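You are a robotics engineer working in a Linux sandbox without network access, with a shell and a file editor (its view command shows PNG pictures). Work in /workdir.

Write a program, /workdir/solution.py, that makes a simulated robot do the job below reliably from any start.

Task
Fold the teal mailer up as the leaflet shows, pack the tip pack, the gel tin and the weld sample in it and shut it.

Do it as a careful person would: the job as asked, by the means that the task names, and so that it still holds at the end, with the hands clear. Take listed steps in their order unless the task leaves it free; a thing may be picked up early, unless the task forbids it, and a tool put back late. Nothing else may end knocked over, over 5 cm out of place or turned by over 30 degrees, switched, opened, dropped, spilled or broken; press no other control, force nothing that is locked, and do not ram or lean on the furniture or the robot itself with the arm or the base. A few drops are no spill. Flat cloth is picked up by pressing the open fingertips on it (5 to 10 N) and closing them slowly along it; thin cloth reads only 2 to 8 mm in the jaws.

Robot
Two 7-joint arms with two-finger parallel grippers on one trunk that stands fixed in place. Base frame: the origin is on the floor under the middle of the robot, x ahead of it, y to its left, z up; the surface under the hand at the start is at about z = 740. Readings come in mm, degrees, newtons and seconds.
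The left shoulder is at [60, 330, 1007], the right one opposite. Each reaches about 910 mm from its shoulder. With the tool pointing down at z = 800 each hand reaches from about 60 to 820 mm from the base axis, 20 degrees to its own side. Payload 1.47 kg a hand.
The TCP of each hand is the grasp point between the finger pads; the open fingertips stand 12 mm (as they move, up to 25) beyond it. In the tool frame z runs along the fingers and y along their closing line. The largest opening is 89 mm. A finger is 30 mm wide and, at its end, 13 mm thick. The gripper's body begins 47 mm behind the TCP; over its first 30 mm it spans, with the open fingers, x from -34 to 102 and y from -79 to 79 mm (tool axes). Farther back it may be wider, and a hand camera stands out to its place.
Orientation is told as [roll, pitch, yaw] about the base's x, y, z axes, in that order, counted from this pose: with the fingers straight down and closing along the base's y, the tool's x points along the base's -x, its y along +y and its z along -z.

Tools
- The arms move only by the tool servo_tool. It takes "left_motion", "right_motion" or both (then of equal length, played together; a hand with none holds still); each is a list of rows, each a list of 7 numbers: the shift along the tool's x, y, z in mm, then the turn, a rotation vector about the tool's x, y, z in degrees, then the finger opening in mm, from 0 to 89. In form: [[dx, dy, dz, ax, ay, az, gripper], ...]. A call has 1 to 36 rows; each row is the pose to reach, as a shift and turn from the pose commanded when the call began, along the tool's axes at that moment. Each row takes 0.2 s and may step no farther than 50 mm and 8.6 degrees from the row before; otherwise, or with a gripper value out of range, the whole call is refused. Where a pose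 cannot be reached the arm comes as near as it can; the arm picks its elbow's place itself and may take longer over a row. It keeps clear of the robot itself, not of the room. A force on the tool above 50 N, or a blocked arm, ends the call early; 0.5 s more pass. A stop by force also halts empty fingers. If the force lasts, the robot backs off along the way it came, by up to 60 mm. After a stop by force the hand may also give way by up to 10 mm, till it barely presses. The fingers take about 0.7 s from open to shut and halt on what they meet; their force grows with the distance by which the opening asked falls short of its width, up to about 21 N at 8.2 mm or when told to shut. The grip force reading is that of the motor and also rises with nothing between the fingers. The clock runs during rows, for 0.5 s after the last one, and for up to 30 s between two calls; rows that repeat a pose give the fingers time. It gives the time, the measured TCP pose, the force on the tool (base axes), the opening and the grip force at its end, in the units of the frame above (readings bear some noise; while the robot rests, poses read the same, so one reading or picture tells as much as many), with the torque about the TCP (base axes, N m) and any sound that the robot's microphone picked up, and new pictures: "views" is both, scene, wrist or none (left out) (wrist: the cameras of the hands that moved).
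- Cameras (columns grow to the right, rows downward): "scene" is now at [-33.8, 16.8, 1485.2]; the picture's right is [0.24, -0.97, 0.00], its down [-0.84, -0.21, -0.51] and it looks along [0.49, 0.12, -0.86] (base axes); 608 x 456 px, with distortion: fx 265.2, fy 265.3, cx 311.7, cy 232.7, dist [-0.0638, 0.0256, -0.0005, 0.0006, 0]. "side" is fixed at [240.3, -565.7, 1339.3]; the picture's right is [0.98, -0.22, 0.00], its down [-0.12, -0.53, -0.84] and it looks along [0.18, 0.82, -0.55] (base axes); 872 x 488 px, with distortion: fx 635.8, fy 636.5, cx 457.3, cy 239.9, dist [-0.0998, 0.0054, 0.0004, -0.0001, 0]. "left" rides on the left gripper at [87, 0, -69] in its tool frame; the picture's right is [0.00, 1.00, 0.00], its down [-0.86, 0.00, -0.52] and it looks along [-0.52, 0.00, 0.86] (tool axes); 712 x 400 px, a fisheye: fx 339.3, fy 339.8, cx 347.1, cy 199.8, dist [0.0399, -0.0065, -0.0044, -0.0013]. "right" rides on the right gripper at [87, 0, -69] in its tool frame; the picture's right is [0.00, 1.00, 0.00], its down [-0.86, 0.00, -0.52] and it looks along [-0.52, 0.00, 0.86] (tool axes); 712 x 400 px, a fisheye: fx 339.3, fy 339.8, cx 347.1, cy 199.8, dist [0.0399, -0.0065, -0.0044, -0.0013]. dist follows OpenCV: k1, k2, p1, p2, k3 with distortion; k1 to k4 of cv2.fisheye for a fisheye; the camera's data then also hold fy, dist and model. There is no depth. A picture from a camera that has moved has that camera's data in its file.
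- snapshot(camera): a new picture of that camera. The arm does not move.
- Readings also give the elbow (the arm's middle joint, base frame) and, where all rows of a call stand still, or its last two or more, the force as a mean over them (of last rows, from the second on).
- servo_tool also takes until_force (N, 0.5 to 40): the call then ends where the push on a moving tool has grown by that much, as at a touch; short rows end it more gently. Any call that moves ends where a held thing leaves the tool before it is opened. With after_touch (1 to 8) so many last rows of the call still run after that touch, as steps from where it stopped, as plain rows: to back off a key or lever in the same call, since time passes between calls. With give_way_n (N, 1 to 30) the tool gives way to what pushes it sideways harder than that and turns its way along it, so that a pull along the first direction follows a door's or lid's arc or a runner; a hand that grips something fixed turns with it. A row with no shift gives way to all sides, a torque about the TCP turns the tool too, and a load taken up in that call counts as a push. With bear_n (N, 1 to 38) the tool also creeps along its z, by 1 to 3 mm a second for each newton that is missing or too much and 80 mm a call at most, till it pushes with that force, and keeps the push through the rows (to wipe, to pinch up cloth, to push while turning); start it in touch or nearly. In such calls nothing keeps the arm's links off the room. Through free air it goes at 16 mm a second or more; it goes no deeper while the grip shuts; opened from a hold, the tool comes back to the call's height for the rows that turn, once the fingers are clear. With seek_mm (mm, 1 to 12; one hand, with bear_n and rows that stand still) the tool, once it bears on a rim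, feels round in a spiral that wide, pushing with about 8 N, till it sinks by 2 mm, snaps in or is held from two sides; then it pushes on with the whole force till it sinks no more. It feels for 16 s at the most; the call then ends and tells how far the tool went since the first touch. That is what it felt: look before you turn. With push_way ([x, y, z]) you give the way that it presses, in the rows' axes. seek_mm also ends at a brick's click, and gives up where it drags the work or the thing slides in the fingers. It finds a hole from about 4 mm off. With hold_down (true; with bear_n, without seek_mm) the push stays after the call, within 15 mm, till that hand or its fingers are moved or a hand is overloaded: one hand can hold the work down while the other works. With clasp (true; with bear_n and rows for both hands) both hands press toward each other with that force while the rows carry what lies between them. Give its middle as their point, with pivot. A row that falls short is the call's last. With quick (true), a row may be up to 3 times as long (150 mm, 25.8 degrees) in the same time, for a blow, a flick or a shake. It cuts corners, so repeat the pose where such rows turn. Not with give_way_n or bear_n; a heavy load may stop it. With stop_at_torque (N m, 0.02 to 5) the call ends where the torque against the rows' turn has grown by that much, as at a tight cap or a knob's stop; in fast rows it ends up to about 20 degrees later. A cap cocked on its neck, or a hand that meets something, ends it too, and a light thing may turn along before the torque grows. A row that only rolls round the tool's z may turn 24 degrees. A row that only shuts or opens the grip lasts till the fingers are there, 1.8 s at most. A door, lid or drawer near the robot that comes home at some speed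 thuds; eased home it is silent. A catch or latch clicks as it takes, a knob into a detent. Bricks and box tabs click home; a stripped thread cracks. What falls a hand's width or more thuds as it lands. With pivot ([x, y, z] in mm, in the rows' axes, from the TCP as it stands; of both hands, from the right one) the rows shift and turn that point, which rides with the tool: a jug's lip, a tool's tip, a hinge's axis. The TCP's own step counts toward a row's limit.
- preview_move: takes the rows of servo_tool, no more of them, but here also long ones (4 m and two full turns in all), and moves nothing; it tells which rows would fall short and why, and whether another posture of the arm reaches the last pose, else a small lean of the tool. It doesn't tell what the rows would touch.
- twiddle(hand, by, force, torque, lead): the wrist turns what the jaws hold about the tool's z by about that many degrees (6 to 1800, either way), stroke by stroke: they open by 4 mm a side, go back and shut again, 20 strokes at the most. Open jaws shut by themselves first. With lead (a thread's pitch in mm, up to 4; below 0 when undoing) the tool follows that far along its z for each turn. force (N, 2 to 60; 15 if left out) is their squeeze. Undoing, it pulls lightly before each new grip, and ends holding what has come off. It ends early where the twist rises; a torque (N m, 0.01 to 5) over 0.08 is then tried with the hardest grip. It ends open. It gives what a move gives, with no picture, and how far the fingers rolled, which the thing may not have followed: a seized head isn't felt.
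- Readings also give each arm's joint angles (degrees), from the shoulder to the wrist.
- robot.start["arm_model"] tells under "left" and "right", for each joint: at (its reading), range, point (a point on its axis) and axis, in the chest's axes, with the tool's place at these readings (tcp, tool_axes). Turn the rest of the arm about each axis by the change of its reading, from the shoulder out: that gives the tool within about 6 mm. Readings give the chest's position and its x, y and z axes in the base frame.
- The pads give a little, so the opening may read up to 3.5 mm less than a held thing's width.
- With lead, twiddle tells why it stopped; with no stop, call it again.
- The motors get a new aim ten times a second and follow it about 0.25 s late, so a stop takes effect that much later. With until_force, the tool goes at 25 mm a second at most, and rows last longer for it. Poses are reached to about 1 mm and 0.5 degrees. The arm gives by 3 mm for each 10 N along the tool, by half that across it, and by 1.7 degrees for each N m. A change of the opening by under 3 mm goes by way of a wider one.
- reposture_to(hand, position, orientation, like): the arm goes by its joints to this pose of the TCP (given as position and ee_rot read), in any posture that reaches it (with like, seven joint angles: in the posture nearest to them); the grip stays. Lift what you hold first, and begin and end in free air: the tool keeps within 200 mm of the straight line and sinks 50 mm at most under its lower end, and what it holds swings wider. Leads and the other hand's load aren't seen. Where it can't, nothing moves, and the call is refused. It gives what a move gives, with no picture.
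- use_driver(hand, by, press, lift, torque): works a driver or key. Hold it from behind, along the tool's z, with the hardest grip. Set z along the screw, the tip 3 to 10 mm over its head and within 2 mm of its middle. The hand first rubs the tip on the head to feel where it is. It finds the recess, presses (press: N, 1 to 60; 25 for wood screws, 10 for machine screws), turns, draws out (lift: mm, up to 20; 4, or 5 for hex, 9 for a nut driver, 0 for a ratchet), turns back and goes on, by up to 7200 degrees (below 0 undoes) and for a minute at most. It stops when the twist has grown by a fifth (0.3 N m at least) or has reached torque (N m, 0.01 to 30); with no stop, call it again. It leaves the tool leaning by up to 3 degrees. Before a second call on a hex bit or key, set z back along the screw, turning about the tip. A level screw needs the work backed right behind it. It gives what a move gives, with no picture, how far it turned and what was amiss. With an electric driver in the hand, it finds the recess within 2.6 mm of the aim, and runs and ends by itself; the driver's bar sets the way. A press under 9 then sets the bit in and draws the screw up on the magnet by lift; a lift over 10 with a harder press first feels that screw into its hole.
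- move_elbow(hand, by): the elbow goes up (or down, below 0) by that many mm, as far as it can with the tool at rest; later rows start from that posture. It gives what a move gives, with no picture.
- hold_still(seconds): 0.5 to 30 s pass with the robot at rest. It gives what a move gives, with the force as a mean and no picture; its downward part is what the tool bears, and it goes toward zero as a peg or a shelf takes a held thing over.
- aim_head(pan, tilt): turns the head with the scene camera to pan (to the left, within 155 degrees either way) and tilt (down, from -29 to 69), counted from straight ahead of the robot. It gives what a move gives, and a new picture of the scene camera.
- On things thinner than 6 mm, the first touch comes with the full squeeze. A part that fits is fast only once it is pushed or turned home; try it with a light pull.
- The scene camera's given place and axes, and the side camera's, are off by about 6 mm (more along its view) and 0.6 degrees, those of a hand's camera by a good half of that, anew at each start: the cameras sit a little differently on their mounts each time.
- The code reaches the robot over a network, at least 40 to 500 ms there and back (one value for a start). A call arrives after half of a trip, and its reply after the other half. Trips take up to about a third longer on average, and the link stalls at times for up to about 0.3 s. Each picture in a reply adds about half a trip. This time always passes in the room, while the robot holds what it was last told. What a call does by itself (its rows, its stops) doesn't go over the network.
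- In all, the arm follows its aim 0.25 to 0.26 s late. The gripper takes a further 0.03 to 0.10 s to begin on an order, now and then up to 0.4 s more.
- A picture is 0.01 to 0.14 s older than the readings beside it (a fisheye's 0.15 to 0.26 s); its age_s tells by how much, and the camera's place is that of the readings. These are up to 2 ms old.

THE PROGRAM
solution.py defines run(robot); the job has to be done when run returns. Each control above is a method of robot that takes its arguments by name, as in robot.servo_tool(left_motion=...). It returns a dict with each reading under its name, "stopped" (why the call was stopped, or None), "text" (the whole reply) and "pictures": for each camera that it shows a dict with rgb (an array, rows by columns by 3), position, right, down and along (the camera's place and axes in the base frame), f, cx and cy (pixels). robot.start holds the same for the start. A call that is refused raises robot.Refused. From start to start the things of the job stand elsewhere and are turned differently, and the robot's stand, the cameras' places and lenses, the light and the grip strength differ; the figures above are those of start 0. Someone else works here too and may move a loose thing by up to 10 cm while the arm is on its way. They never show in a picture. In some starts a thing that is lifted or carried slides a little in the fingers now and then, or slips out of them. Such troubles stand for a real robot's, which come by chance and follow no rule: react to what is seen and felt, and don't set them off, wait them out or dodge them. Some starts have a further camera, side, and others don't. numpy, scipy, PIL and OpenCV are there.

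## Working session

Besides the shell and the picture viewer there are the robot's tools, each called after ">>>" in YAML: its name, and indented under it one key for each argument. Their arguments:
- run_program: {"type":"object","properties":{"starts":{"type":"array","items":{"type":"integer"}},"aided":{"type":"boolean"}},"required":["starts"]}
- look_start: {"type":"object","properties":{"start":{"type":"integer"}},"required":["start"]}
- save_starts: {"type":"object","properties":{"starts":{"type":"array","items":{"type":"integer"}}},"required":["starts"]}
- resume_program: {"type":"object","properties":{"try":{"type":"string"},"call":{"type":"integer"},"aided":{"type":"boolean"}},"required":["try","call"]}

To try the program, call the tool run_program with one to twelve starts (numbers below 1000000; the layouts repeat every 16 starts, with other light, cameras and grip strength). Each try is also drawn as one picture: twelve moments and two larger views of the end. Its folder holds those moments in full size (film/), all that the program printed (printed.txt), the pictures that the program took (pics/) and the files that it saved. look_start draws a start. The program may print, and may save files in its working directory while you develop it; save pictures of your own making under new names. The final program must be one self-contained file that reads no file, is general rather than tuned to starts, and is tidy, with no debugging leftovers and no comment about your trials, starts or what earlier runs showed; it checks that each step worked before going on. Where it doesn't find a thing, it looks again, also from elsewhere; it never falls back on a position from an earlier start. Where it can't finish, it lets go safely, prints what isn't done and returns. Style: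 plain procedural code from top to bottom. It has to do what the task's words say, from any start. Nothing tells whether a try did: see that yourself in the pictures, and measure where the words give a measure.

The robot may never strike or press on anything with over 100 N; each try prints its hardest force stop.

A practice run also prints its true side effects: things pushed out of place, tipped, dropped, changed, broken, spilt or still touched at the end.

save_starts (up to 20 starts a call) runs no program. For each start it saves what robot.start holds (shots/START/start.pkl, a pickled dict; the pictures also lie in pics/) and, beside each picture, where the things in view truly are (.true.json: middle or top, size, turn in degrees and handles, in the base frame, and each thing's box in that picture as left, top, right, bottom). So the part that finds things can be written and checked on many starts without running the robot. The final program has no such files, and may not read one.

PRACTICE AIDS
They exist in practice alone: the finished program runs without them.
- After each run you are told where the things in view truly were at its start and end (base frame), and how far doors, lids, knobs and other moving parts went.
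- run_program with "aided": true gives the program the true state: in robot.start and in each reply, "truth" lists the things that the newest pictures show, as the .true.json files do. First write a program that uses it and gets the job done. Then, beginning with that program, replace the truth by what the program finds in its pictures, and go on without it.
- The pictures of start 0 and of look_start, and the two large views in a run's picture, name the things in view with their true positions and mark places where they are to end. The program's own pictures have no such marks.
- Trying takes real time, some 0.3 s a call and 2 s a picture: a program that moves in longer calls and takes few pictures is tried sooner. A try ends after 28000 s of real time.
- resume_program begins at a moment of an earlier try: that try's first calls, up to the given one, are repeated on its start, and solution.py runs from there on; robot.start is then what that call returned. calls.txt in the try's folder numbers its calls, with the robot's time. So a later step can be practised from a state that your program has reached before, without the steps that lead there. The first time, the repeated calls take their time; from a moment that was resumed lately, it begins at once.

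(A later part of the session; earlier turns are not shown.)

```bash
cd /workdir && ls && cat mk && wc -l src/* && cp keep/final_068.py solution.py && diff -r keep/src_068 src
```

```text
__pycache__
dev
ed.py
ev.py
evi.py
fake.py
keep
kin.py
lay.py
lg
lg2
mk
mk.sh
off.py
pics
rep.py
rs
runs
sheet.py
shots
show.py
solution.py
src
start0
t1.py
t2.py
t3.py
t4.py
tmp
tools.py
v.png
v1.py
v2.py
vv.py
#!/bin/bash
cd /workdir; printf '%s\n' "$(cat src/*.py "${@/#/dev/}")" > solution.py; python3 -m py_compile solution.py
  144 src/a_model.py
  218 src/b_vision.py
  266 src/c_arms.py
  132 src/d_survey.py
  370 src/e_fold.py
  346 src/f_pack.py
   61 src/g_run.py
 1537 total
diff -r keep/src_068/c_arms.py src/c_arms.py
181a182,194
> def reposture(hand, pose, elbow):
>     """Swing the arm to the pose by its joints; tells whether the robot found a way."""
>     try:
>         note(now['robot'].reposture_to(
>             hand=hand, position=pose.tcp.tolist(), like=joints_for(hand, pose, elbow).tolist(),
>             orientation=Rotation.from_matrix(pose.axes @ FINGERS_DOWN).as_euler('xyz', degrees=True).tolist()))
>     except now['robot'].Refused:
>         return False
>     now[hand] = measured(hand)
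>     require(not now['reply']['stopped'], now['reply']['stopped'])
>     return True
> 
> 
191,198c204,206
<     try:
<         note(now['robot'].reposture_to(
<             hand=hand, position=above.tcp.tolist(), like=joints_for(hand, above, elbow).tolist(),
<             orientation=Rotation.from_matrix(above.axes @ FINGERS_DOWN).as_euler('xyz', degrees=True).tolist()))
<         now[hand] = measured(hand)
<         require(not now['reply']['stopped'], now['reply']['stopped'])
<     except now['robot'].Refused:
<         pass
---
>     if not reposture(hand, above, elbow):
>         travel(hand, above, over)
>         reposture(hand, shifted(above, 20 * UP), elbow)
diff -r keep/src_068/e_fold.py src/e_fold.py
20c20
<     move(hand, shifted(touch, 100 * UP), shifted(touch, 70 * UP))
---
>     move(hand, shifted(touch, 70 * UP))
32,34c32,34
< def base_holder(hand):
<     """Where and how the hand holds the base down between the walls."""
<     return 54 * SIDE[hand], -10, leaning(12 * SIDE[hand], 0, facing(hand)), 0
---
> def base_holder(hand, v=-13):
>     """Where and how the hand holds the base down between the walls, clear of the ears."""
>     return 43 * SIDE[hand], v, leaning(10 * SIDE[hand], 0, facing(hand)), 0
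53c53,54
<     require(not move(hand, wall_pinch(hand, lean, 35, 30), step=5, until_force=6), 'a finger met the side wall')
---
>     met = move(hand, wall_pinch(hand, lean, 35, 30), step=5, until_force=6)
>     require(not met or now[hand].tcp[2] < wall_pinch(hand, lean, 45, 30).tcp[2], 'a finger met the side wall')
205,206c206,207
<     """Turn both ears of the hand's side inward while the other hand holds the base."""
<     s = SIDE[hand]
---
>     """Turn both ears of the hand's side inward. The other hand comes down well before the lid and holds the base."""
>     s, other = SIDE[hand], OTHER[hand]
209c210
<     hover_to_hold(OTHER[hand], *base_holder(OTHER[hand]), 170)
---
>     hover_to_hold(other, *base_holder(other, -35), 170)
212c213,214
<     press_on(OTHER[hand], *base_holder(OTHER[hand]))
---
>     nudge(other, -85 * UP)
>     press_on(other, *base_holder(other))
223c225
<     lift_off(OTHER[hand], 170)
---
>     lift_off(other, 170)
diff -r keep/src_068/f_pack.py src/f_pack.py
3,8c3,8
< # An item's face is what shows from above. `held` is its width in the fingers, `place` its u in the box;
< # the wrist leans by `lean` there, to keep clear of the side wall.
< Item = namedtuple('Item', 'length width face_height colour held grasp_height place lean')
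< ITEMS = {'tip pack': Item(70, 40, 17, 'white', 40, 3, -44, 12),
<          'gel tin': Item(45, 45, 18, 'orange', 47, 3, 43, -12),
<          'weld sample': Item(60, 36, 6, 'grey', 4, 7, -2, 4)}
---
> # An item's face is what shows from above. `held` is its width in the fingers, `place` its u in the box.
> Item = namedtuple('Item', 'length width face_height colour held grasp_height place')
> ITEMS = {'tip pack': Item(70, 40, 17, 'white', 40, 3, -44),
>          'gel tin': Item(45, 45, 18, 'orange', 47, 3, 43),
>          'weld sample': Item(60, 36, 6, 'grey', 4, 7, -2)}
> FLOOR_U = np.arange(-76, 77, 2)
69,75c69,77
< def choose_heading(name, found):
<     """The camera's side for the grasp: what suits the wrist, unless the standing lid is in the way."""
<     def room(heading):
<         pose = grasp_pose(name, found, heading, 0)
<         body = [(0, -80), (0, -40), (0, 40), (0, 80), (-30, 0), (50, 0), (100, 0)]
<         u, v, _ = np.transpose([to_box(pose.tcp + pose.axes @ [x, y, -70]) for x, y in body])
<         return min(35, np.hypot(np.maximum(abs(u) - 132, 0), v - 57).min())
---
> def room_for(name, found, heading):
>     """How far the hand's body keeps from the standing lid at the grasp. The fingers need less room from the walls."""
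>     pose = grasp_pose(name, found, heading, 0)
>     body = [(x, y) for x in range(-35, 106, 20) for y in range(-80, 81, 20) if np.hypot(x, y) < 81 or abs(y) < 30]
>     u, v, _ = np.transpose([to_box(pose.tcp + pose.axes @ [x, y, -70]) for x, y in body])
>     fingers = np.array([to_box(pose.tcp + pose.axes @ [x, y, 0])[:2] for x in (-15, 15) for y in (-50, 50)])
>     from_lid, from_walls = np.hypot(np.maximum(abs(u) - 132, 0), v - 60), np.max(abs(fingers) - [96, 55], 1)
>     return min(25, from_lid.min(), from_walls.min() + 13)
> 
76a79,80
> def choose_heading(name, found):
>     """The camera's side for the grasp: what suits the wrist, unless the box is in the way."""
78c82,105
<     return max((arm + angle for angle in (70, 110, 25, -20, -65, -110)), key=room)
---
>     headings_tried = [arm + angle for angle in (70, 110, 25, -20, -65, -110)]
>     return max(headings_tried, key=lambda heading: room_for(name, found, heading))
> 
> 
> def is_cramped(name, found):
>     return room_for(name, found, choose_heading(name, found)) < 15
> 
> 
> def slide_clear(name, found):
>     """Press the shut fingertips on an item that lies too near the box, and slide it to the right."""
>     u, v, _ = to_box([*found[:2], now['bench']])
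>     way = 20
>     while is_cramped(name, found + box_axes() @ [way, 0, 0]):
>         way += 10
>     side = 1 if v > 57 else -1
>     axes = leaning(35, 15 * side, (0, side, 0))
>     above = tips_at((u + 3, v, 35), axes)
>     hover('right', above._replace(tcp=above.tcp - 110 * axes[:, 2]))
>     move('right', above, step=15)
>     require(nudge('right', -35 * UP, step=3, until_force=4), f'the {name} is not to be felt')
>     bear('right', 6)
>     nudge('right', (way + 25, 0, 0), step=5)
>     nudge('right', 20 * UP, (60, 0, 100))
>     park('right')
87a115,118
>     if is_cramped(name, found):
>         slide_clear(name, found)
>         found = find_item(name)
>         require(not is_cramped(name, found), f'the {name} lies too near the box')
104c135,138
<     """Lay the held item on the base. The hand goes round the lid's wing and comes in from the right."""
---
>     """Lay the held item on a free part of the base.
> 
>     The hand goes round the lid's wing, comes in from the right and leans away from the nearer side wall.
>     """
105a140,142
>     place = min(range(-44, 44),
>                 key=lambda u: now['covered'][abs(FLOOR_U - u) < item.width / 2 + 3].sum() + 8 * abs(u - item.place))
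>     lean = np.interp(place, [-44, -2, 43], [12, 4, -12])
108,109c145,146
<         axes = leaning(np.interp(height, [20, 45], [item.lean, 6]), -4, FRONT)
<         u = item.place + min(height, 20) * np.tan(np.radians(item.lean))
---
>         axes = leaning(np.interp(height, [20, 45], [lean, 6]), -4, FRONT)
>         u = place + min(height, 20) * np.tan(np.radians(lean))
116c153,154
<     travel('right', over_place(85))
---
>     travel('right', tips_at((200, -10, 90), leaning(0, 0, FRONT)))
>     move('right', over_place(85))
119c157
<     lowest = 2 + 0.4 * abs(item.lean)
---
>     lowest = 2 + 0.4 * abs(lean)
135c173
<     floor = np.array([[to_base((u, v, 10)) for u in range(-76, 77, 2)] for v in range(-24, 43, 2)])
---
>     floor = np.array([[to_base((u, v, 10)) for u in FLOOR_U] for v in range(-24, 43, 2)])
138c176
<     covered = 4 * np.sum(floor_hue < 0.55 * np.median(wall_hue))
---
>     covered = 4 * np.sum(floor_hue < 0.55 * np.median(wall_hue), 0)
140c178
<     arrived = covered - now['covered'] > 0.35 * ITEMS[name].length * ITEMS[name].width
---
>     arrived = np.sum(covered - now['covered']) > 0.35 * ITEMS[name].length * ITEMS[name].width
diff -r keep/src_068/g_run.py src/g_run.py
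35c35
<                clicks=0, locked=set(), tried=set(), covered=0.)
---
>                clicks=0, locked=set(), tried=set(), covered=np.zeros(len(FLOOR_U)))
```

```bash
cd /workdir && cat src/a_model.py src/b_vision.py
```

```text
"""Fold the teal mailer, pack the tip pack, the gel tin and the weld sample into it and shut it.

Lengths are in mm and angles in degrees. The mailer's frame stands on the bench under the middle
of the base panel: u runs to its right, v from the front wall toward the lid, z up.
"""
import re
from collections import namedtuple
from contextlib import suppress

import cv2
import numpy as np
from scipy.optimize import least_squares
from scipy.spatial.transform import Rotation

UP = np.array([0., 0., 1.])
FRONT = np.array([0., -1., 0.])
HANDS = ('left', 'right')
SIDE = {'left': -1, 'right': 1}
OTHER = {'left': 'right', 'right': 'left'}
CARD = 2.7

# What the program knows at the moment: the last reply, the commanded pose of each hand
# (TCP, axes, opening), the mailer's pose and fold angles, and the cameras' mount errors.
now = {}


class Failed(Exception):
    """A step that cannot be finished."""


class OutOfReach(Failed):
    """A move that the arm could not follow to its end."""


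def require(good, trouble):
    if not good:
        raise Failed(trouble)


# ---------------------------------------------------------------- geometry

def turn(axis, angle):
    x, y, z = np.asarray(axis, float) / np.linalg.norm(axis)
    cross = np.array([[0, -z, y], [z, 0, -x], [-y, x, 0]])
    return np.eye(3) + np.sin(np.radians(angle)) * cross + (1 - np.cos(np.radians(angle))) * cross @ cross


def wrap(angle):
    return (angle + 180) % 360 - 180


def bearing(vector):
    return np.degrees(np.arctan2(vector[1], vector[0]))


def polar(hinge, flat, angle, radius):
    """The point at this radius from a hinge, raised by the angle from the direction `flat`."""
    a = np.radians(angle)
    return np.asarray(hinge, float) + radius * (np.cos(a) * np.asarray(flat, float) + np.sin(a) * UP)


def mirrored(half):
    return half + [(-u, v) for u, v in half[::-1] if u]


def blank_panels():
    """name: (parent, direction away from the hinge, hinge's distance, outline), parents first.

    The base has a hinge too: the lid's weight can tip it up about the back crease.
    """
    panels = {
        'base': (None, (0, -1, 0), -51.5, mirrored([(93.2, -51.5), (93.2, 51.5)])),
        'front wall': ('base', (0, -1, 0), 51.5,
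                       mirrored([(90, -51.5), (90, -109.5), (10, -109.5), (7, -102.5), (0, -99.5)])),
        'back wall': ('base', (0, 1, 0), 51.5, mirrored([(90, 51.5), (90, 109.4)])),
        'lid': ('back wall', (0, 1, 0), 109.4, mirrored([(82, 109.4), (82, 209)])),
        'tuck flap': ('lid', (0, 1, 0), 209, mirrored([(78, 209), (78, 242), (73, 255), (60, 260)]))}
    ear = np.array([(90, 55), (138, 55), (138, 92), (112, 106), (90, 107)])
    for side, s in SIDE.items():
        for name, parent, hinge, outline in (
                ('front ear', 'front wall', 90, ear * [1, -1]),
                ('back ear', 'back wall', 90, ear),
                ('outer wall', 'base', 93.2, [(93.2, -52), (151, -52), (151, 52), (93.2, 52)]),
                ('wall top', f'{side} outer wall', 151, [(151, -50), (158, -50), (158, 50), (151, 50)]),
                ('inner wall', f'{side} wall top', 158, [(158, -48.5), (215, -45.5), (215, 45.5), (158, 48.5)]),
                ('lid wing', 'lid', 82, [(82, 110), (100, 117), (113, 129), (131.5, 153), (131.5, 185), (82, 202)])):
            panels[f'{side} {name}'] = (parent, (s, 0, 0), hinge, np.array(outline) * [s, 1])
    return panels


PANELS = blank_panels()


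def edge_samples(spacing=5.):
    """Points along all panels' edges in the flat blank: panel number, place, outward direction."""
    owner, places, outward = [], [], []
    for number, (_, _, _, outline) in enumerate(PANELS.values()):
        corners = np.column_stack([outline, np.zeros(len(outline))])
        sense = np.sign(cv2.contourArea(np.float32(outline), True))
        for a, b in zip(corners, np.roll(corners, -1, 0)):
            length = np.linalg.norm(b - a)
            for t in np.arange(spacing / 2, length - 1, spacing):
                owner.append(number)
                places.append(a + (b - a) * t / length)
                outward.append(sense * np.cross(b - a, UP) / length)
    return np.array(owner), np.array(places), np.array(outward)


def panel_map():
    """The flat blank as a picture of panel numbers, one pixel to the mm, with its origin at (300, 300)."""
    picture = np.full((600, 600), 255, np.uint8)
    for number, (_, _, _, outline) in enumerate(PANELS.values()):
        cv2.fillPoly(picture, [np.int32(np.round(outline)) + 300], number)
    return picture


EDGE_OWNER, EDGE_PLACE, EDGE_OUT = edge_samples()
PANEL_MAP = panel_map()
EDGE_CUT = PANEL_MAP[tuple(np.int32(EDGE_PLACE + 2 * EDGE_OUT + 300.5).T[1::-1])] == 255


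def panel_frames(state):
    """For each panel, the axes and origin that take it from the flat blank to the base frame."""
    frames = {None: (turn(UP, state['yaw']), np.array([state['x'], state['y'], now['bench'] + CARD / 2]))}
    for name, (parent, away, hinge, _) in PANELS.items():
        axes, origin = frames[parent]
        fold, pivot = turn((away[1], -away[0], 0), state[name]), np.array(away) * hinge
        frames[name] = (axes @ fold, origin + axes @ (pivot - fold @ pivot))
    return [np.array(part[1:]) for part in zip(*frames.values())]


def on_panel(name, u, v):
    """Where a place of the flat blank now is, in the mailer's frame."""
    axes, origin = (part[list(PANELS).index(name)] for part in panel_frames(now['mailer']))
    return to_box(origin + axes @ [u, v, 0])


def folded_edges(frames, samples=slice(None)):
    """The edge samples in the base frame: places, outward directions and their panels' normals."""
    axes, origins = (part[EDGE_OWNER[samples]] for part in frames)
    return (np.einsum('nij,nj->ni', axes, EDGE_PLACE[samples]) + origins,
            np.einsum('nij,nj->ni', axes, EDGE_OUT[samples]), axes[:, :, 2])


# ---------------------------------------------------------------- pictures

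POSE = ('x', 'y', 'yaw')


def view_of(camera, picture):
    """A picture with its maps. `teal` is +1 on the mailer, -1 on wood and cut edges and 0 on greys.

    In `filled` the thin cut edges within the mailer are painted over; `lines` shows just those.
    """
    rgb = cv2.GaussianBlur(np.float32(picture['rgb']), (0, 0), 0.8)
    red, green, blue = np.moveaxis(rgb, -1, 0)
    hue = (green - red) / (green + red + 16)
    wood = min(np.percentile(hue[red >= np.percentile(red, 70)], 30), -0.06)
    orange = (blue < 0.33 * green) & (red > 60)
    teal = np.float32(np.clip(hue / 0.12 - 0.3, 0, 1) - np.clip(2.5 * hue / wood - 1, 0, 1) * ~orange)
    disc = cv2.getStructuringElement(cv2.MORPH_ELLIPSE, (11, 11))
    filled = cv2.morphologyEx(teal, cv2.MORPH_CLOSE, disc)
    lines = np.clip(cv2.dilate(teal, disc), 0, 1) * np.clip(filled - teal - 0.4, 0, 1) * (filled > -0.3)
    return dict(picture, camera=camera, smooth=rgb, tint=green - red, hue=hue, teal=teal, filled=filled,
                lines=cv2.GaussianBlur(lines, (0, 0), 2))


def camera_frame(view, change=0.):
    """The camera's place and axes, corrected for how it sits on its mount."""
    mount = now['mount'][view['camera']] + change
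    axes = np.column_stack([view['right'], view['down'], view['along']])
    return view['position'] + axes @ mount[:3], axes @ Rotation.from_rotvec(mount[3:], degrees=True).as_matrix()


def project(view, points, change=0.):
    """Pixels of base-frame points; those outside the lens's field land off the picture."""
    eye, axes = camera_frame(view, change)
    x, y, z = np.moveaxis((points - eye) @ axes, -1, 0)
    k = view['dist']
    radius = np.hypot(x, y) + 1e-9
    off_axis = np.minimum(np.arctan2(radius, z), 1.35)
    if view['model'] == 'fisheye':
        scale = off_axis * np.polyval([k[3], k[2], k[1], k[0], 1], off_axis ** 2) / radius
        a, b = x * scale, y * scale
    else:
        x, y = np.array([x, y]) * np.tan(off_axis) / radius
        r2 = x * x + y * y
        scale = np.polyval([k[4], k[1], k[0], 1], r2)
        a = x * scale + 2 * k[2] * x * y + k[3] * (r2 + 2 * x * x)
        b = y * scale + 2 * k[3] * x * y + k[2] * (r2 + 2 * y * y)
    return np.stack([view['f'] * a + view['cx'], view['fy'] * b + view['cy']], -1)


def sample(image, pixels):
    return cv2.remap(image, np.float32(pixels), None, cv2.INTER_LINEAR)


def seen_edges(view, edges):
    """The edges of the faces that the camera sees: their places, pixels and outward normals in the picture."""
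    places, outward, normals = edges
    facing = np.sign(np.sum((view['position'] - places) * normals, -1, keepdims=True))
    places = places + normals * facing * CARD / 2
    pixels, beyond, along = project(view, np.array([places, places + outward, places + np.cross(outward, normals)]))
    across = (along - pixels)[..., ::-1] * [1, -1]
    across *= np.sign(np.sum(across * (beyond - pixels), -1, keepdims=True))
    return places, pixels, across / (np.linalg.norm(across, axis=-1, keepdims=True) + 1e-9)


def in_sight(view, frames, places):
    """Which of the places no panel hides from the camera."""
    axes, origins = frames
    eye, points = (view['position'] - origins)[:, None] @ axes, (places - origins[:, None]) @ axes
    crosses = (eye[..., 2] * points[..., 2] < 0) & (abs(points[..., 2]) > CARD)
    panel, place = np.nonzero(crosses)
    eye, points = eye[panel, 0], points[panel, place]
    u, v, _ = np.clip(eye + (points - eye) * eye[:, 2:] / (eye[:, 2:] - points[:, 2:]) + 300.5, 0, 599).astype(int).T
    return ~np.isin(np.arange(len(places)), place[PANEL_MAP[v, u] == panel])


def silhouette(view, frames):
    """Where the mailer would cover the picture."""
    covered, pixels = np.zeros(view['teal'].shape, np.uint8), project(view, folded_edges(frames)[0])
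    for number in range(len(PANELS)):
        cv2.fillPoly(covered, [np.int32(pixels[EDGE_OWNER == number] * 4)], 1, shift=2)
    return covered


def agreement(views, state):
    """In pixels: the teal less the wood under the silhouette, and the brown lines along the cut edges in sight."""
    frames, total = panel_frames(state), 0.
    places, outward, normals = folded_edges(frames, EDGE_CUT)
    for view in views:
        ends = project(view, places + np.multiply.outer([-2.5, 0, 2.5], np.cross(outward, normals)))
        lines = sample(view['lines'], ends).mean(0) * np.linalg.norm(ends[2] - ends[0], axis=1).clip(0, 15)
        seen = (lines > 0.5) & (np.sum((view['position'] - places) * outward, 1) > 0)
        total += np.sum(view['filled'][silhouette(view, frames) > 0] - 0.15)
        total += 12 * lines[seen][in_sight(view, frames, places[seen])].sum()
    return total


def mismatch(views, state):
    """The share of the mailer in the views that the state gets plainly wrong."""
    wrong = right = 0
    for view in views:
        covered = silhouette(view, panel_frames(state))
        near, far = (cv2.dilate(covered, np.ones((size, size))) > 0 for size in (9, 31))
        wrong += np.sum(view['filled'][cv2.erode(covered, np.ones((5, 5))) > 0] < -0.5)
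        wrong += np.sum(view['filled'][far & ~near] > 0.7)
        right += np.sum(view['filled'][covered > 0] > 0.5)
    return (wrong + 50) / (right + 50)


def nearest_edges(view, frames, reach):
    """The samples in sight that have the teal's edge within reach: numbers, places, misses in pixels and normals."""
    places, pixels, across = seen_edges(view, folded_edges(frames))
    steps = np.arange(-reach - 3., reach + 4)
    lines = pixels[:, None] + steps[:, None] * across[:, None]
    teal, tint = sample(view['teal'], lines), sample(view['tint'], lines)
    drop = tint[:, :-1] - tint[:, 1:]
    in_picture = sample(np.ones_like(view['teal']), lines[:, 5:]) == 1
    is_edge = ((teal[:, :-5] > 0.5) & (teal[:, 5:] < 0.2) & in_picture
               & (drop[:, 2:-2] >= drop[:, 1:-3]) & (drop[:, 2:-2] > drop[:, 3:-1]))
    found = np.flatnonzero(is_edge.any(1) & in_sight(view, frames, places))
    window = np.argmin(np.where(is_edge[found], abs(steps[2:-3] + 0.5), 99), 1)[:, None] + np.arange(5)
    weights = np.maximum(drop[found[:, None], window], 1e-3)
    return found, places[found], np.sum(weights * (steps[window] + 0.5), 1) / weights.sum(1), across[found]


def refine(views, state, loose, reaches=(10, 7, 5, 3, 3), cameras=()):
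    """Fit the state, and the mount errors of the given cameras, to the edges seen.

    The values named in `loose` follow the pictures readily; the others keep close to what they were.
    """
    names = list(state)
    values = np.concatenate([list(state.values()), *(now['mount'][camera] for camera in cameras)])
    prior = np.r_[values[:len(names)], np.zeros(6 * len(cameras))]
    stiffness = np.array([0.3 if name in loose else 10 if name == 'base' else 1.5 for name in names]
                         + [0.5, 0.5, 0.5, 4, 4, 4] * len(cameras))
    for reach in reaches:
        frames = panel_frames(state)
        motions = np.array([folded_edges(panel_frames({**state, name: state[name] + 1}))[0] for name in names])
        motions -= folded_edges(frames)[0]
        slopes, misses = [], []
        for view in views:
            found, places, miss, across = nearest_edges(view, frames, reach)
            moved = [*project(view, places + motions[:, found])]
            for camera in cameras:
                moved += [project(view, places, change * (camera == view['camera'])) for change in np.eye(6)]
            slopes.append(np.sum((moved - project(view, places)) * across, -1).T)
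            misses.append(miss)
        slopes, misses, step = np.vstack(slopes), np.concatenate(misses), np.zeros(len(values))
        for _ in range(8):
            weighted = slopes.T / (1 + (4 * (misses - slopes @ step) / reach) ** 2)
            step = np.linalg.solve(weighted @ slopes + np.diag(stiffness ** 2),
                                   weighted @ misses + stiffness ** 2 * (prior - values))
        values = values + step
        state = dict(zip(names, values))
        now['mount'].update(zip(cameras, values[len(names):].reshape(-1, 6)))
    return state


def search_pose(views, state, span, spin):
    """The pose within span mm and spin degrees of the state's at which its outline fits best."""
    places, outward, _ = folded_edges(panel_frames(state), slice(None, None, 4))
    middle = np.array([state['x'], state['y'], 0])
    grid = np.arange(-span, span + 1., 10)
    shifts = np.stack(np.meshgrid(grid, grid, [0]), -1).reshape(-1, 1, 3)
    best = (-np.inf, state)
    for angle in np.arange(-spin, spin + 1., 5):
        inner, outer = ((places + d * outward - middle) @ turn(UP, angle).T + middle + shifts for d in (-9, 9))
        score = 0
        for view in views:
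            inside, outside = (sample(view['teal'], project(view, points)) for points in (inner, outer))
            score = score + np.sum(np.clip(inside, 0, 1) * np.clip(-outside, 0, 1) + np.clip(inside, -1, 0), 1)
        dx, dy, _ = shifts[score.argmax(), 0]
        if score.max() > best[0]:
            best = (score.max(), dict(state, x=state['x'] + dx, y=state['y'] + dy, yaw=wrap(state['yaw'] + angle)))
    return best[1]


def search_fold(views, state, fold):
    """The angle of one fold that the views bear out best. Where they tell little, it stays as it is."""
    angles = np.arange(-24 * ('ear' in fold), 40 if fold == 'base' else 121, 2.)
    return max([state[fold], *angles],
               key=lambda angle: agreement(views, {**state, fold: angle}) - 200 * min(abs(angle - state[fold]) / 20, 1))


def fit(views, state, folds):
    state = refine(views, state, POSE + folds)
    for fold in folds:
        state[fold] = search_fold(views, state, fold)
    return refine(views, state, POSE + folds, (7, 5, 3, 3))


def locate(views, folds=(), doubt=0.06):
    """Update the mailer's pose and the given folds. If they fit badly, it is searched for round about."""
    state = fit(views, now['mailer'], folds)
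    if mismatch(views, state) > doubt:
        elsewhere = fit(views, search_pose(views, now['mailer'], 110, 35), folds)
        state = max(state, elsewhere, key=lambda option: agreement(views, option))
    require(mismatch(views, state) < 0.35, 'the mailer does not look as it should')
    now['mailer'] = state


def look(*folds):
    """Measure the mailer's pose and the given folds with both hands' cameras."""
    before = to_base((0, 0, 0))
    locate(take_views(*HANDS), folds)
    require(np.linalg.norm(to_box(before)) < 35, 'the mailer has moved')


def look_afresh():
    """Measure the pose and all folds that can still move, with all cameras."""
    views = take_views('scene', *HANDS)
    folds = ['back wall', 'base', 'front wall', 'lid', 'tuck flap']
    for hand in HANDS:
        folds += [f'{hand} lid wing']
        if hand not in now['locked']:
            folds += [f'{hand} {name}' for name in ('outer wall', 'inner wall', 'front ear', 'back ear')]
    locate(views, tuple(folds), 0)
```

```bash
cd /workdir && cat src/c_arms.py src/d_survey.py
```

```text
# ---------------------------------------------------------------- arms

Pose = namedtuple('Pose', 'tcp axes opening')
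FINGERS_DOWN = np.diag([-1., 1., -1.])


def note(reply):
    now['reply'] = reply
    now['clicks'] += len(re.findall('heard.*click', reply['text']))
    return reply


def wait(seconds):
    note(now['robot'].hold_still(seconds=seconds))


def measured(hand):
    turned = Rotation.from_euler('xyz', now['reply'][hand + '_ee_rot'], degrees=True).as_matrix()
    return Pose(np.array(now['reply'][hand + '_position']), turned @ FINGERS_DOWN, now[hand].opening)


def force_on(hand):
    """The force on the tool in the mailer's axes."""
    return box_axes().T @ now['reply'][hand + '_contact_force']


def gap(hand):
    return now['reply'][hand + '_grip_width']


def turn_between(a, b):
    return Rotation.from_matrix(a.axes.T @ b.axes).as_rotvec(degrees=True)


def play(ways, step=40., spin=8., **options):
    """Take the hands through their lists of poses together, in rows of at most step mm and spin degrees."""
    rows = {hand: [now[hand]] for hand in ways}
    for goals in zip(*ways.values()):
        legs = [(rows[hand][-1], goal) for hand, goal in zip(ways, goals)]
        count = max(max(np.linalg.norm(b.tcp - a.tcp) / step, np.linalg.norm(turn_between(a, b)) / spin)
                    for a, b in legs)
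        count = max(1, int(np.ceil(count - 1e-6)))
        for hand, (a, b) in zip(ways, legs):
            for t in np.arange(1, count + 1) / count:
                turned = Rotation.from_rotvec(t * turn_between(a, b), degrees=True).as_matrix()
                rows[hand].append(Pose(a.tcp + t * (b.tcp - a.tcp), a.axes @ turned,
                                       a.opening + t * (b.opening - a.opening)))
    for first in range(1, len(rows[hand]), 36):
        parts = {hand: rows[hand][first:first + 36] for hand in ways}
        motions = {hand + '_motion': [[*(now[hand].axes.T @ (row.tcp - now[hand].tcp)).tolist(),
                                       *turn_between(now[hand], row).tolist(), float(np.clip(row.opening, 0, 89))]
                                      for row in part] for hand, part in parts.items()}
        reply = note(now['robot'].servo_tool(**motions, **options))
        stop, short = reply['stopped'], 'out of reach' in reply['text']
        for hand, part in parts.items():
            now[hand] = part[-1]
            if stop or short:
                now[hand] = measured(hand)
                miss = np.linalg.norm(now[hand].tcp - part[-1].tcp) + np.linalg.norm(turn_between(now[hand], part[-1]))
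                if not stop and miss > 12:
                    raise OutOfReach(f'the {hand} hand cannot reach its place')
        if stop and 'held thing' in stop:
            row = int(re.search(r'row (\d+)', stop).group(1))
            return play({hand: rows[hand][min(first + row, len(rows[hand]) - 1):] for hand in ways}, 48, 8.4, **options)
        if stop:
            require('as much as was asked' in stop, stop)
            return True
    return False


def move(hand, *poses, **options):
    """Move one hand through the poses; tells whether an `until_force` touch ended the move."""
    return play({hand: poses}, **options)


def grip(hand, *openings):
    move(hand, *(now[hand]._replace(opening=opening) for opening in openings))


def shifted(pose, shift, opening=None):
    """The pose moved along the mailer's axes."""
    return Pose(pose.tcp + box_axes() @ shift, pose.axes, pose.opening if opening is None else opening)


def nudge(hand, *shifts, **options):
    return move(hand, *(shifted(now[hand], shift) for shift in shifts), **options)


def settle(hand):
    """Take out what the arm misses of its commanded place."""
    goal = now[hand].tcp
    for _ in range(3):
        miss = goal - measured(hand).tcp
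        if np.linalg.norm(miss) < 0.6:
            break
        move(hand, now[hand]._replace(tcp=now[hand].tcp + miss))


def bear(hand, force, tolerance=2.):
    """Lower or raise the hand till it presses down with this force."""
    stiffness = 3.5
    for _ in range(5):
        before = force_on(hand)[2]
        if abs(force - before) < tolerance:
            break
        sink = np.clip((force - before) / stiffness, -5, 4)
        nudge(hand, (0, 0, -sink))
        if min(before, force_on(hand)[2]) > 2 and abs(sink) > 0.8:
            stiffness = np.clip((force_on(hand)[2] - before) / sink, 1.2, 6)


def shoulder(hand):
    return np.array([60., -330. * SIDE[hand], 1007.])


def upright(heading):
    """Fingers down, with the camera's side toward this bearing."""
    return turn(UP, heading + 180) @ FINGERS_DOWN


def tilt_to(fingers):
    """The shortest turn from straight down to this direction."""
    axis = np.cross(-UP, fingers) + [1e-12, 0, 0]
    return turn(axis, np.degrees(np.arctan2(np.linalg.norm(axis), -fingers[2])))


def headings(hand, pose):
    """Bearings of the wrist from the shoulder and of the camera's side, at most half a turn apart."""
    arm = bearing(pose.tcp - 247 * pose.axes[:, 2] - shoulder(hand))
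    return arm, arm + wrap(bearing(tilt_to(pose.axes[:, 2]).T @ pose.axes[:, 0]) - arm)


def raised(pose, height):
    return pose._replace(tcp=np.maximum(pose.tcp, [-np.inf, -np.inf, now['bench'] + height]))


def travel(hand, goal, over=0.):
    """Go up to a height over the bench, across and down, turning the way that the wrist allows."""
    a, b = raised(now[hand], over), raised(goal, over)
    first, last = headings(hand, a)[1], headings(hand, b)[1]
    way = []
    for t in np.linspace(0, 1, int(abs(last - first) // 45) + 2)[1:-1]:
        axes = tilt_to((1 - t) * a.axes[:, 2] + t * b.axes[:, 2]) @ upright(first + t * (last - first))
        way.append(Pose(a.tcp + t * (b.tcp - a.tcp), axes, a.opening + t * (b.opening - a.opening)))
    move(hand, a, *way, b, goal)


def arm_at(hand, joints):
    """The TCP, the tool's axes and the joints' places at these joint angles."""
    start = now['robot'].start
    model, places = start['arm_model'][hand], []
    axes, origin = np.transpose(start['chest axes']), np.array(start['chest position'])
    for axis, point, reading, angle in zip(model['axis'], model['point'], model['at'], joints):
        places.append(origin + axes @ point)
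        axes = axes @ turn(axis, angle - reading)
        origin = places[-1] - axes @ point
    return origin + axes @ model['tcp'], axes @ np.transpose(model['tool_axes']), places


def joints_for(hand, pose, elbow):
    """Joint angles that reach the pose with the elbow up and swung outward by `elbow` degrees.

    The shoulder can take each posture in two ways; the right arm gets the one that lets it stretch out.
    """
    def misfit(joints):
        tcp, axes, places = arm_at(hand, joints)
        reach, upper_arm = places[5] - places[0], places[3] - places[0]
        side = np.cross(UP, reach)
        swing = np.degrees(np.arctan2(upper_arm @ side, upper_arm @ np.cross(reach, side) / np.linalg.norm(reach)))
        return np.r_[tcp - pose.tcp, 3 * turn_between(pose, Pose(tcp, axes, 0)), 0.1 * (swing + SIDE[hand] * elbow)]

    arm, camera = headings(hand, pose)
    low, high = np.transpose(now['robot'].start['arm_model'][hand]['range'])
    guess = np.clip([SIDE[hand] * arm, 15, 0, 120, 0, 45, SIDE[hand] * (arm - camera)], low + 3, high - 3)
    joints = least_squares(misfit, guess, bounds=(low + 2, high - 2), max_nfev=40).x
    twin = np.r_[wrap(joints[0] + 180), -joints[1], wrap(joints[2] + 180), joints[3:]]
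    if hand == 'right':
        return joints if joints[1] > 0 else twin
    return min(joints, twin, key=lambda option: max(abs(option[0]), abs(option[2])))


def reposture(hand, pose, elbow):
    """Swing the arm to the pose by its joints; tells whether the robot found a way."""
    try:
        note(now['robot'].reposture_to(
            hand=hand, position=pose.tcp.tolist(), like=joints_for(hand, pose, elbow).tolist(),
            orientation=Rotation.from_matrix(pose.axes @ FINGERS_DOWN).as_euler('xyz', degrees=True).tolist()))
    except now['robot'].Refused:
        return False
    now[hand] = measured(hand)
    require(not now['reply']['stopped'], now['reply']['stopped'])
    return True


def hover(hand, goal, over=290., elbow=None):
    """Rise, swing the arm into a good posture above the goal and come down to it."""
    elbow = {'left': 5, 'right': 25}[hand] if elbow is None else elbow
    start, above = raised(now[hand], over), raised(goal, over)
    try:
        move(hand, start, start._replace(opening=goal.opening))
    except OutOfReach:
        nearer = start.tcp + 100 * turn(UP, bearing(shoulder(hand) - start.tcp))[:, 0]
        move(hand, Pose(nearer, start.axes, goal.opening))
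    if not reposture(hand, above, elbow):
        travel(hand, above, over)
        reposture(hand, shifted(above, 20 * UP), elbow)
    travel(hand, goal, over)


def park(*hands):
    """Put the hands high up at their own sides, with their cameras looking across the bench."""
    for hand in hands:
        place = np.array([400., 130. - 330. * SIDE[hand], now['bench'] + 340])
        if np.linalg.norm(now[hand].tcp - place) > 5:
            hover(hand, Pose(place, upright(-90 * SIDE[hand]), 89), elbow=20)


# ---------------------------------------------------------------- poses in the mailer's frame

def box_axes():
    return turn(UP, now['mailer']['yaw'])


def to_base(point):
    return np.array([now['mailer']['x'], now['mailer']['y'], now['bench']]) + box_axes() @ point


def to_box(point):
    return box_axes().T @ (point - to_base((0, 0, 0)))


def leaning(toward_u, toward_v, camera):
    """Tool axes with the wrist leaning by these angles and the camera on the given side."""
    z = -np.array([np.tan(np.radians(toward_u)), np.tan(np.radians(toward_v)), 1])
    z /= np.linalg.norm(z)
    y = np.cross(z, camera)
    y /= np.linalg.norm(y)
    return box_axes() @ np.column_stack([np.cross(y, z), y, z])


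def tip_reach(opening):
    """How far the fingertips stand beyond the TCP."""
    return np.sqrt(55 ** 2 - (opening / 2 - 8.1) ** 2) - 29.7


def tips_at(point, axes, opening=0., offset=(0, 0, 0)):
    """The pose that puts the middle of the fingertips, or a place offset from it in tool axes, at the point."""
    return Pose(to_base(point) - axes @ np.add(offset, [0, 0, tip_reach(opening)]), axes, opening)


def pad_at(point, axes, opening, side, along=0.):
    """The pose that puts the pad's end of the finger on the given side at the point."""
    return tips_at(point, axes, opening, (along, np.sign(axes[:, 1] @ box_axes() @ side) * opening / 2, 0))


def push_at(point, axes, way):
    """The pose in which the shut fingertips, pushing along `way`, touch a panel whose middle plane is at the point."""
    x, y, _ = abs(axes.T @ box_axes() @ way)
    return tips_at(point - np.multiply(way, 15 * x + 7 * y + CARD / 2), axes)


def face(hinge, flat, angle, radius):
    """A point on the outer face of a panel that is folded up by the angle."""
    return polar(polar(hinge, flat, angle, radius), flat, angle - 90, CARD / 2)


# ---------------------------------------------------------------- survey and placing

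CELL = 3.
CELLS = np.stack(np.meshgrid(np.arange(120., 900, CELL), np.arange(-480., 780, CELL), [0.]), -1)[:, :, 0]
MID_BENCH = (abs(CELLS[..., 0] - 450) < 200) & (abs(CELLS[..., 1] - 100) < 380)
BLANK_MIDDLE = np.array([0., 30., 0.])


def take_views(*cameras):
    wait(0.5)
    return [view_of(camera, now['robot'].snapshot(camera=camera)['pictures'][camera]) for camera in cameras]


def from_above(view, layer, height=0.):
    """A layer of the view, laid onto the grid of cells at this height over the bench."""
    return sample(view[layer], project(view, CELLS + (now['bench'] + height) * UP))


def find_blank():
    """Search for the flat blank around the largest teal patch on the bench. Returns the views that show it."""
    for pan, y in ((None, None), (25, 380), (5, 130)):
        if pan:
            note(now['robot'].aim_head(pan=pan, tilt=57))
            hover('left', Pose(np.array([380., y, now['bench'] + 330]), upright(0), 89))
        views = take_views('scene', *HANDS)
        teal = np.uint8(sum(from_above(view, 'teal') for view in views) > 0.7)
        count, labels, stats, _ = cv2.connectedComponentsWithStats(cv2.erode(teal, np.ones((9, 9))))
        if count > 1:
            x, y, _ = CELLS[labels == 1 + stats[1:, cv2.CC_STAT_AREA].argmax()].mean(0)
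            state = search_pose(views, dict.fromkeys(PANELS, 0.) | {'x': x, 'y': y, 'yaw': 0.}, 100, 180)
            now['mailer'] = refine(views, state, POSE, (16, 10, 6))
            if mismatch(views, now['mailer']) < 0.12:
                return views
    raise Failed('the mailer is not to be seen')


def feel_bench():
    """Measure the bench's height by touching the blank."""
    middle = to_base(BLANK_MIDDLE)
    hover('left', Pose(middle + 70 * UP, upright(0), 0))
    require(nudge('left', (0, 0, -90), step=2.5, until_force=4), 'the bench is not to be felt')
    now['bench'] = measured('left').tcp[2] - tip_reach(0) - CARD
    nudge('left', (0, 0, 60))


def survey():
    """Find the blank, and learn from it how the cameras sit on their mounts."""
    now['mount'] = {camera: np.zeros(6) for camera in ('scene', *HANDS)}
    find_blank()
    feel_bench()
    park('left')
    views = find_blank()
    for hand, s in SIDE.items():
        for heading, place in ((0, (20, -60 * s, 130)), (0, (70, -110 * s, 250)), (100 * s, (0, -80 * s, 250))):
            hover(hand, Pose(to_base(BLANK_MIDDLE) + place, turn((1, 0, 0), 20 * s) @ upright(heading), 89))
            views += take_views(hand)
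        park(hand)
    now['mailer'] = refine(views, now['mailer'], POSE, (16, 10, 6, 4, 3), ('scene', *HANDS))
    require(mismatch(views, now['mailer']) < 0.03, 'the views of the blank do not agree')


def colours(view, height=0.):
    """For each cell, its warmth (0 for grey), brightness and redness, all of which are 1 on bare wood."""
    rgb = from_above(view, 'smooth', height) + 6
    colour, redness = np.log(rgb[..., [0, 2]] / rgb[..., [1]]), rgb[..., 0] - rgb[..., 1]
    bare = MID_BENCH & (from_above(view, 'teal', height) < -0.3)
    require(bare.any(), 'the bench is not to be seen')
    wood = np.median(colour[bare], 0)
    return colour @ wood / (wood @ wood), rgb[..., 1] / np.median(rgb[bare, 1]), redness / np.median(redness[bare])


def choose_work_place():
    """The blank's pose that suits both arms and leaves room around it on the bench."""
    view = take_views('scene')[0]
    free = cv2.medianBlur(np.uint8((abs(colours(view)[0] - 1) < 0.4) | (from_above(view, 'teal') > 0.3)), 7)
    room = CELL * (cv2.distanceTransform(free, cv2.DIST_L2, 5) - cv2.distanceTransform(1 - free, cv2.DIST_L2, 5))
    needed = np.vstack([EDGE_PLACE, [(u, v, 0) for u in (-270, -240, 240) for v in (-40, 0, 40)]])

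    def cost(place):
        points = needed @ turn(UP, place['yaw']).T + [place['x'], place['y'], 0]
        clearance = sample(room, ((points - CELLS[0, 0]) / CELL)[None, :, :2]).min()
        left, right = (np.hypot(*([place['x'], place['y']] - shoulder(hand)[:2])) for hand in HANDS)
        strain = max(0, 325 - left) + max(0, right - 695)
        return 5 * max(0, 22 - clearance) + 3 * strain + np.hypot(place['x'] - 380, place['y'] - 245)

    return min(({'x': x, 'y': y, 'yaw': bearing([x, y, 0] - shoulder('left')) - 92}
                for x in np.arange(350., 460, 5) for y in np.arange(180., 300, 5)), key=cost)


def drag_pose(hand, shift, angle, height):
    spun = turn(UP, angle)
    axes = spun @ turn((1, 0, 0), 12 * SIDE[hand]) @ upright(0)
    tips = to_base(BLANK_MIDDLE) + shift + spun @ [0, -100 * SIDE[hand], CARD + 1.3 + height]
    return Pose(tips - tip_reach(0) * axes[:, 2], axes, 0)


def drag(shift, angle):
    """Slide and turn the flat blank under the fingertips of both hands, which it follows with some lag."""
    def at(hand, t, height):
        return drag_pose(hand, shift * (1.3 * t - 0.15), angle * 1.4 * (t - 0.5), height)

    play({hand: [at(hand, 0, 40)] for hand in HANDS})
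    play({hand: [at(hand, 0, 3)] for hand in HANDS}, step=10)
    play({hand: [at(hand, 0, 0)] for hand in HANDS}, step=3)
    for t in (0, 1 / 3, 2 / 3):
        for hand in HANDS:
            bear(hand, 6)
        goals = {hand: [at(hand, t + 1 / 3, (now[hand].tcp - at(hand, t, 0).tcp)[2])] for hand in HANDS}
        for _ in range(4):
            if not play(goals, step=2, spin=1.2, until_force=12):
                break
    play({hand: [shifted(now[hand], 20 * UP), shifted(now[hand], 150 * UP)] for hand in HANDS})
    x, y, _ = to_base(BLANK_MIDDLE) + shift - turn(UP, angle) @ box_axes() @ BLANK_MIDDLE
    now['mailer'].update(x=x, y=y, yaw=wrap(now['mailer']['yaw'] + angle))


def place_blank():
    """Drag the blank to the work place. It is brought near before it is turned far."""
    goal = now['work place'] = choose_work_place()
    middle = [goal['x'], goal['y'], now['bench']] + turn(UP, goal['yaw']) @ BLANK_MIDDLE
    for hand in HANDS:
        hover(hand, drag_pose(hand, 0, 0, 150))
    for _ in range(20):
        locate(take_views(*HANDS))
        shift, angle = middle - to_base(BLANK_MIDDLE), wrap(goal['yaw'] - now['mailer']['yaw'])
        distance = np.linalg.norm(shift)
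        if distance < 16 and abs(angle) < 5:
            return
        drag(shift * min(1, 70 / distance), np.clip(angle, -32, 32) if distance < 70 else 0)
    raise Failed('the blank does not follow the fingers')
```

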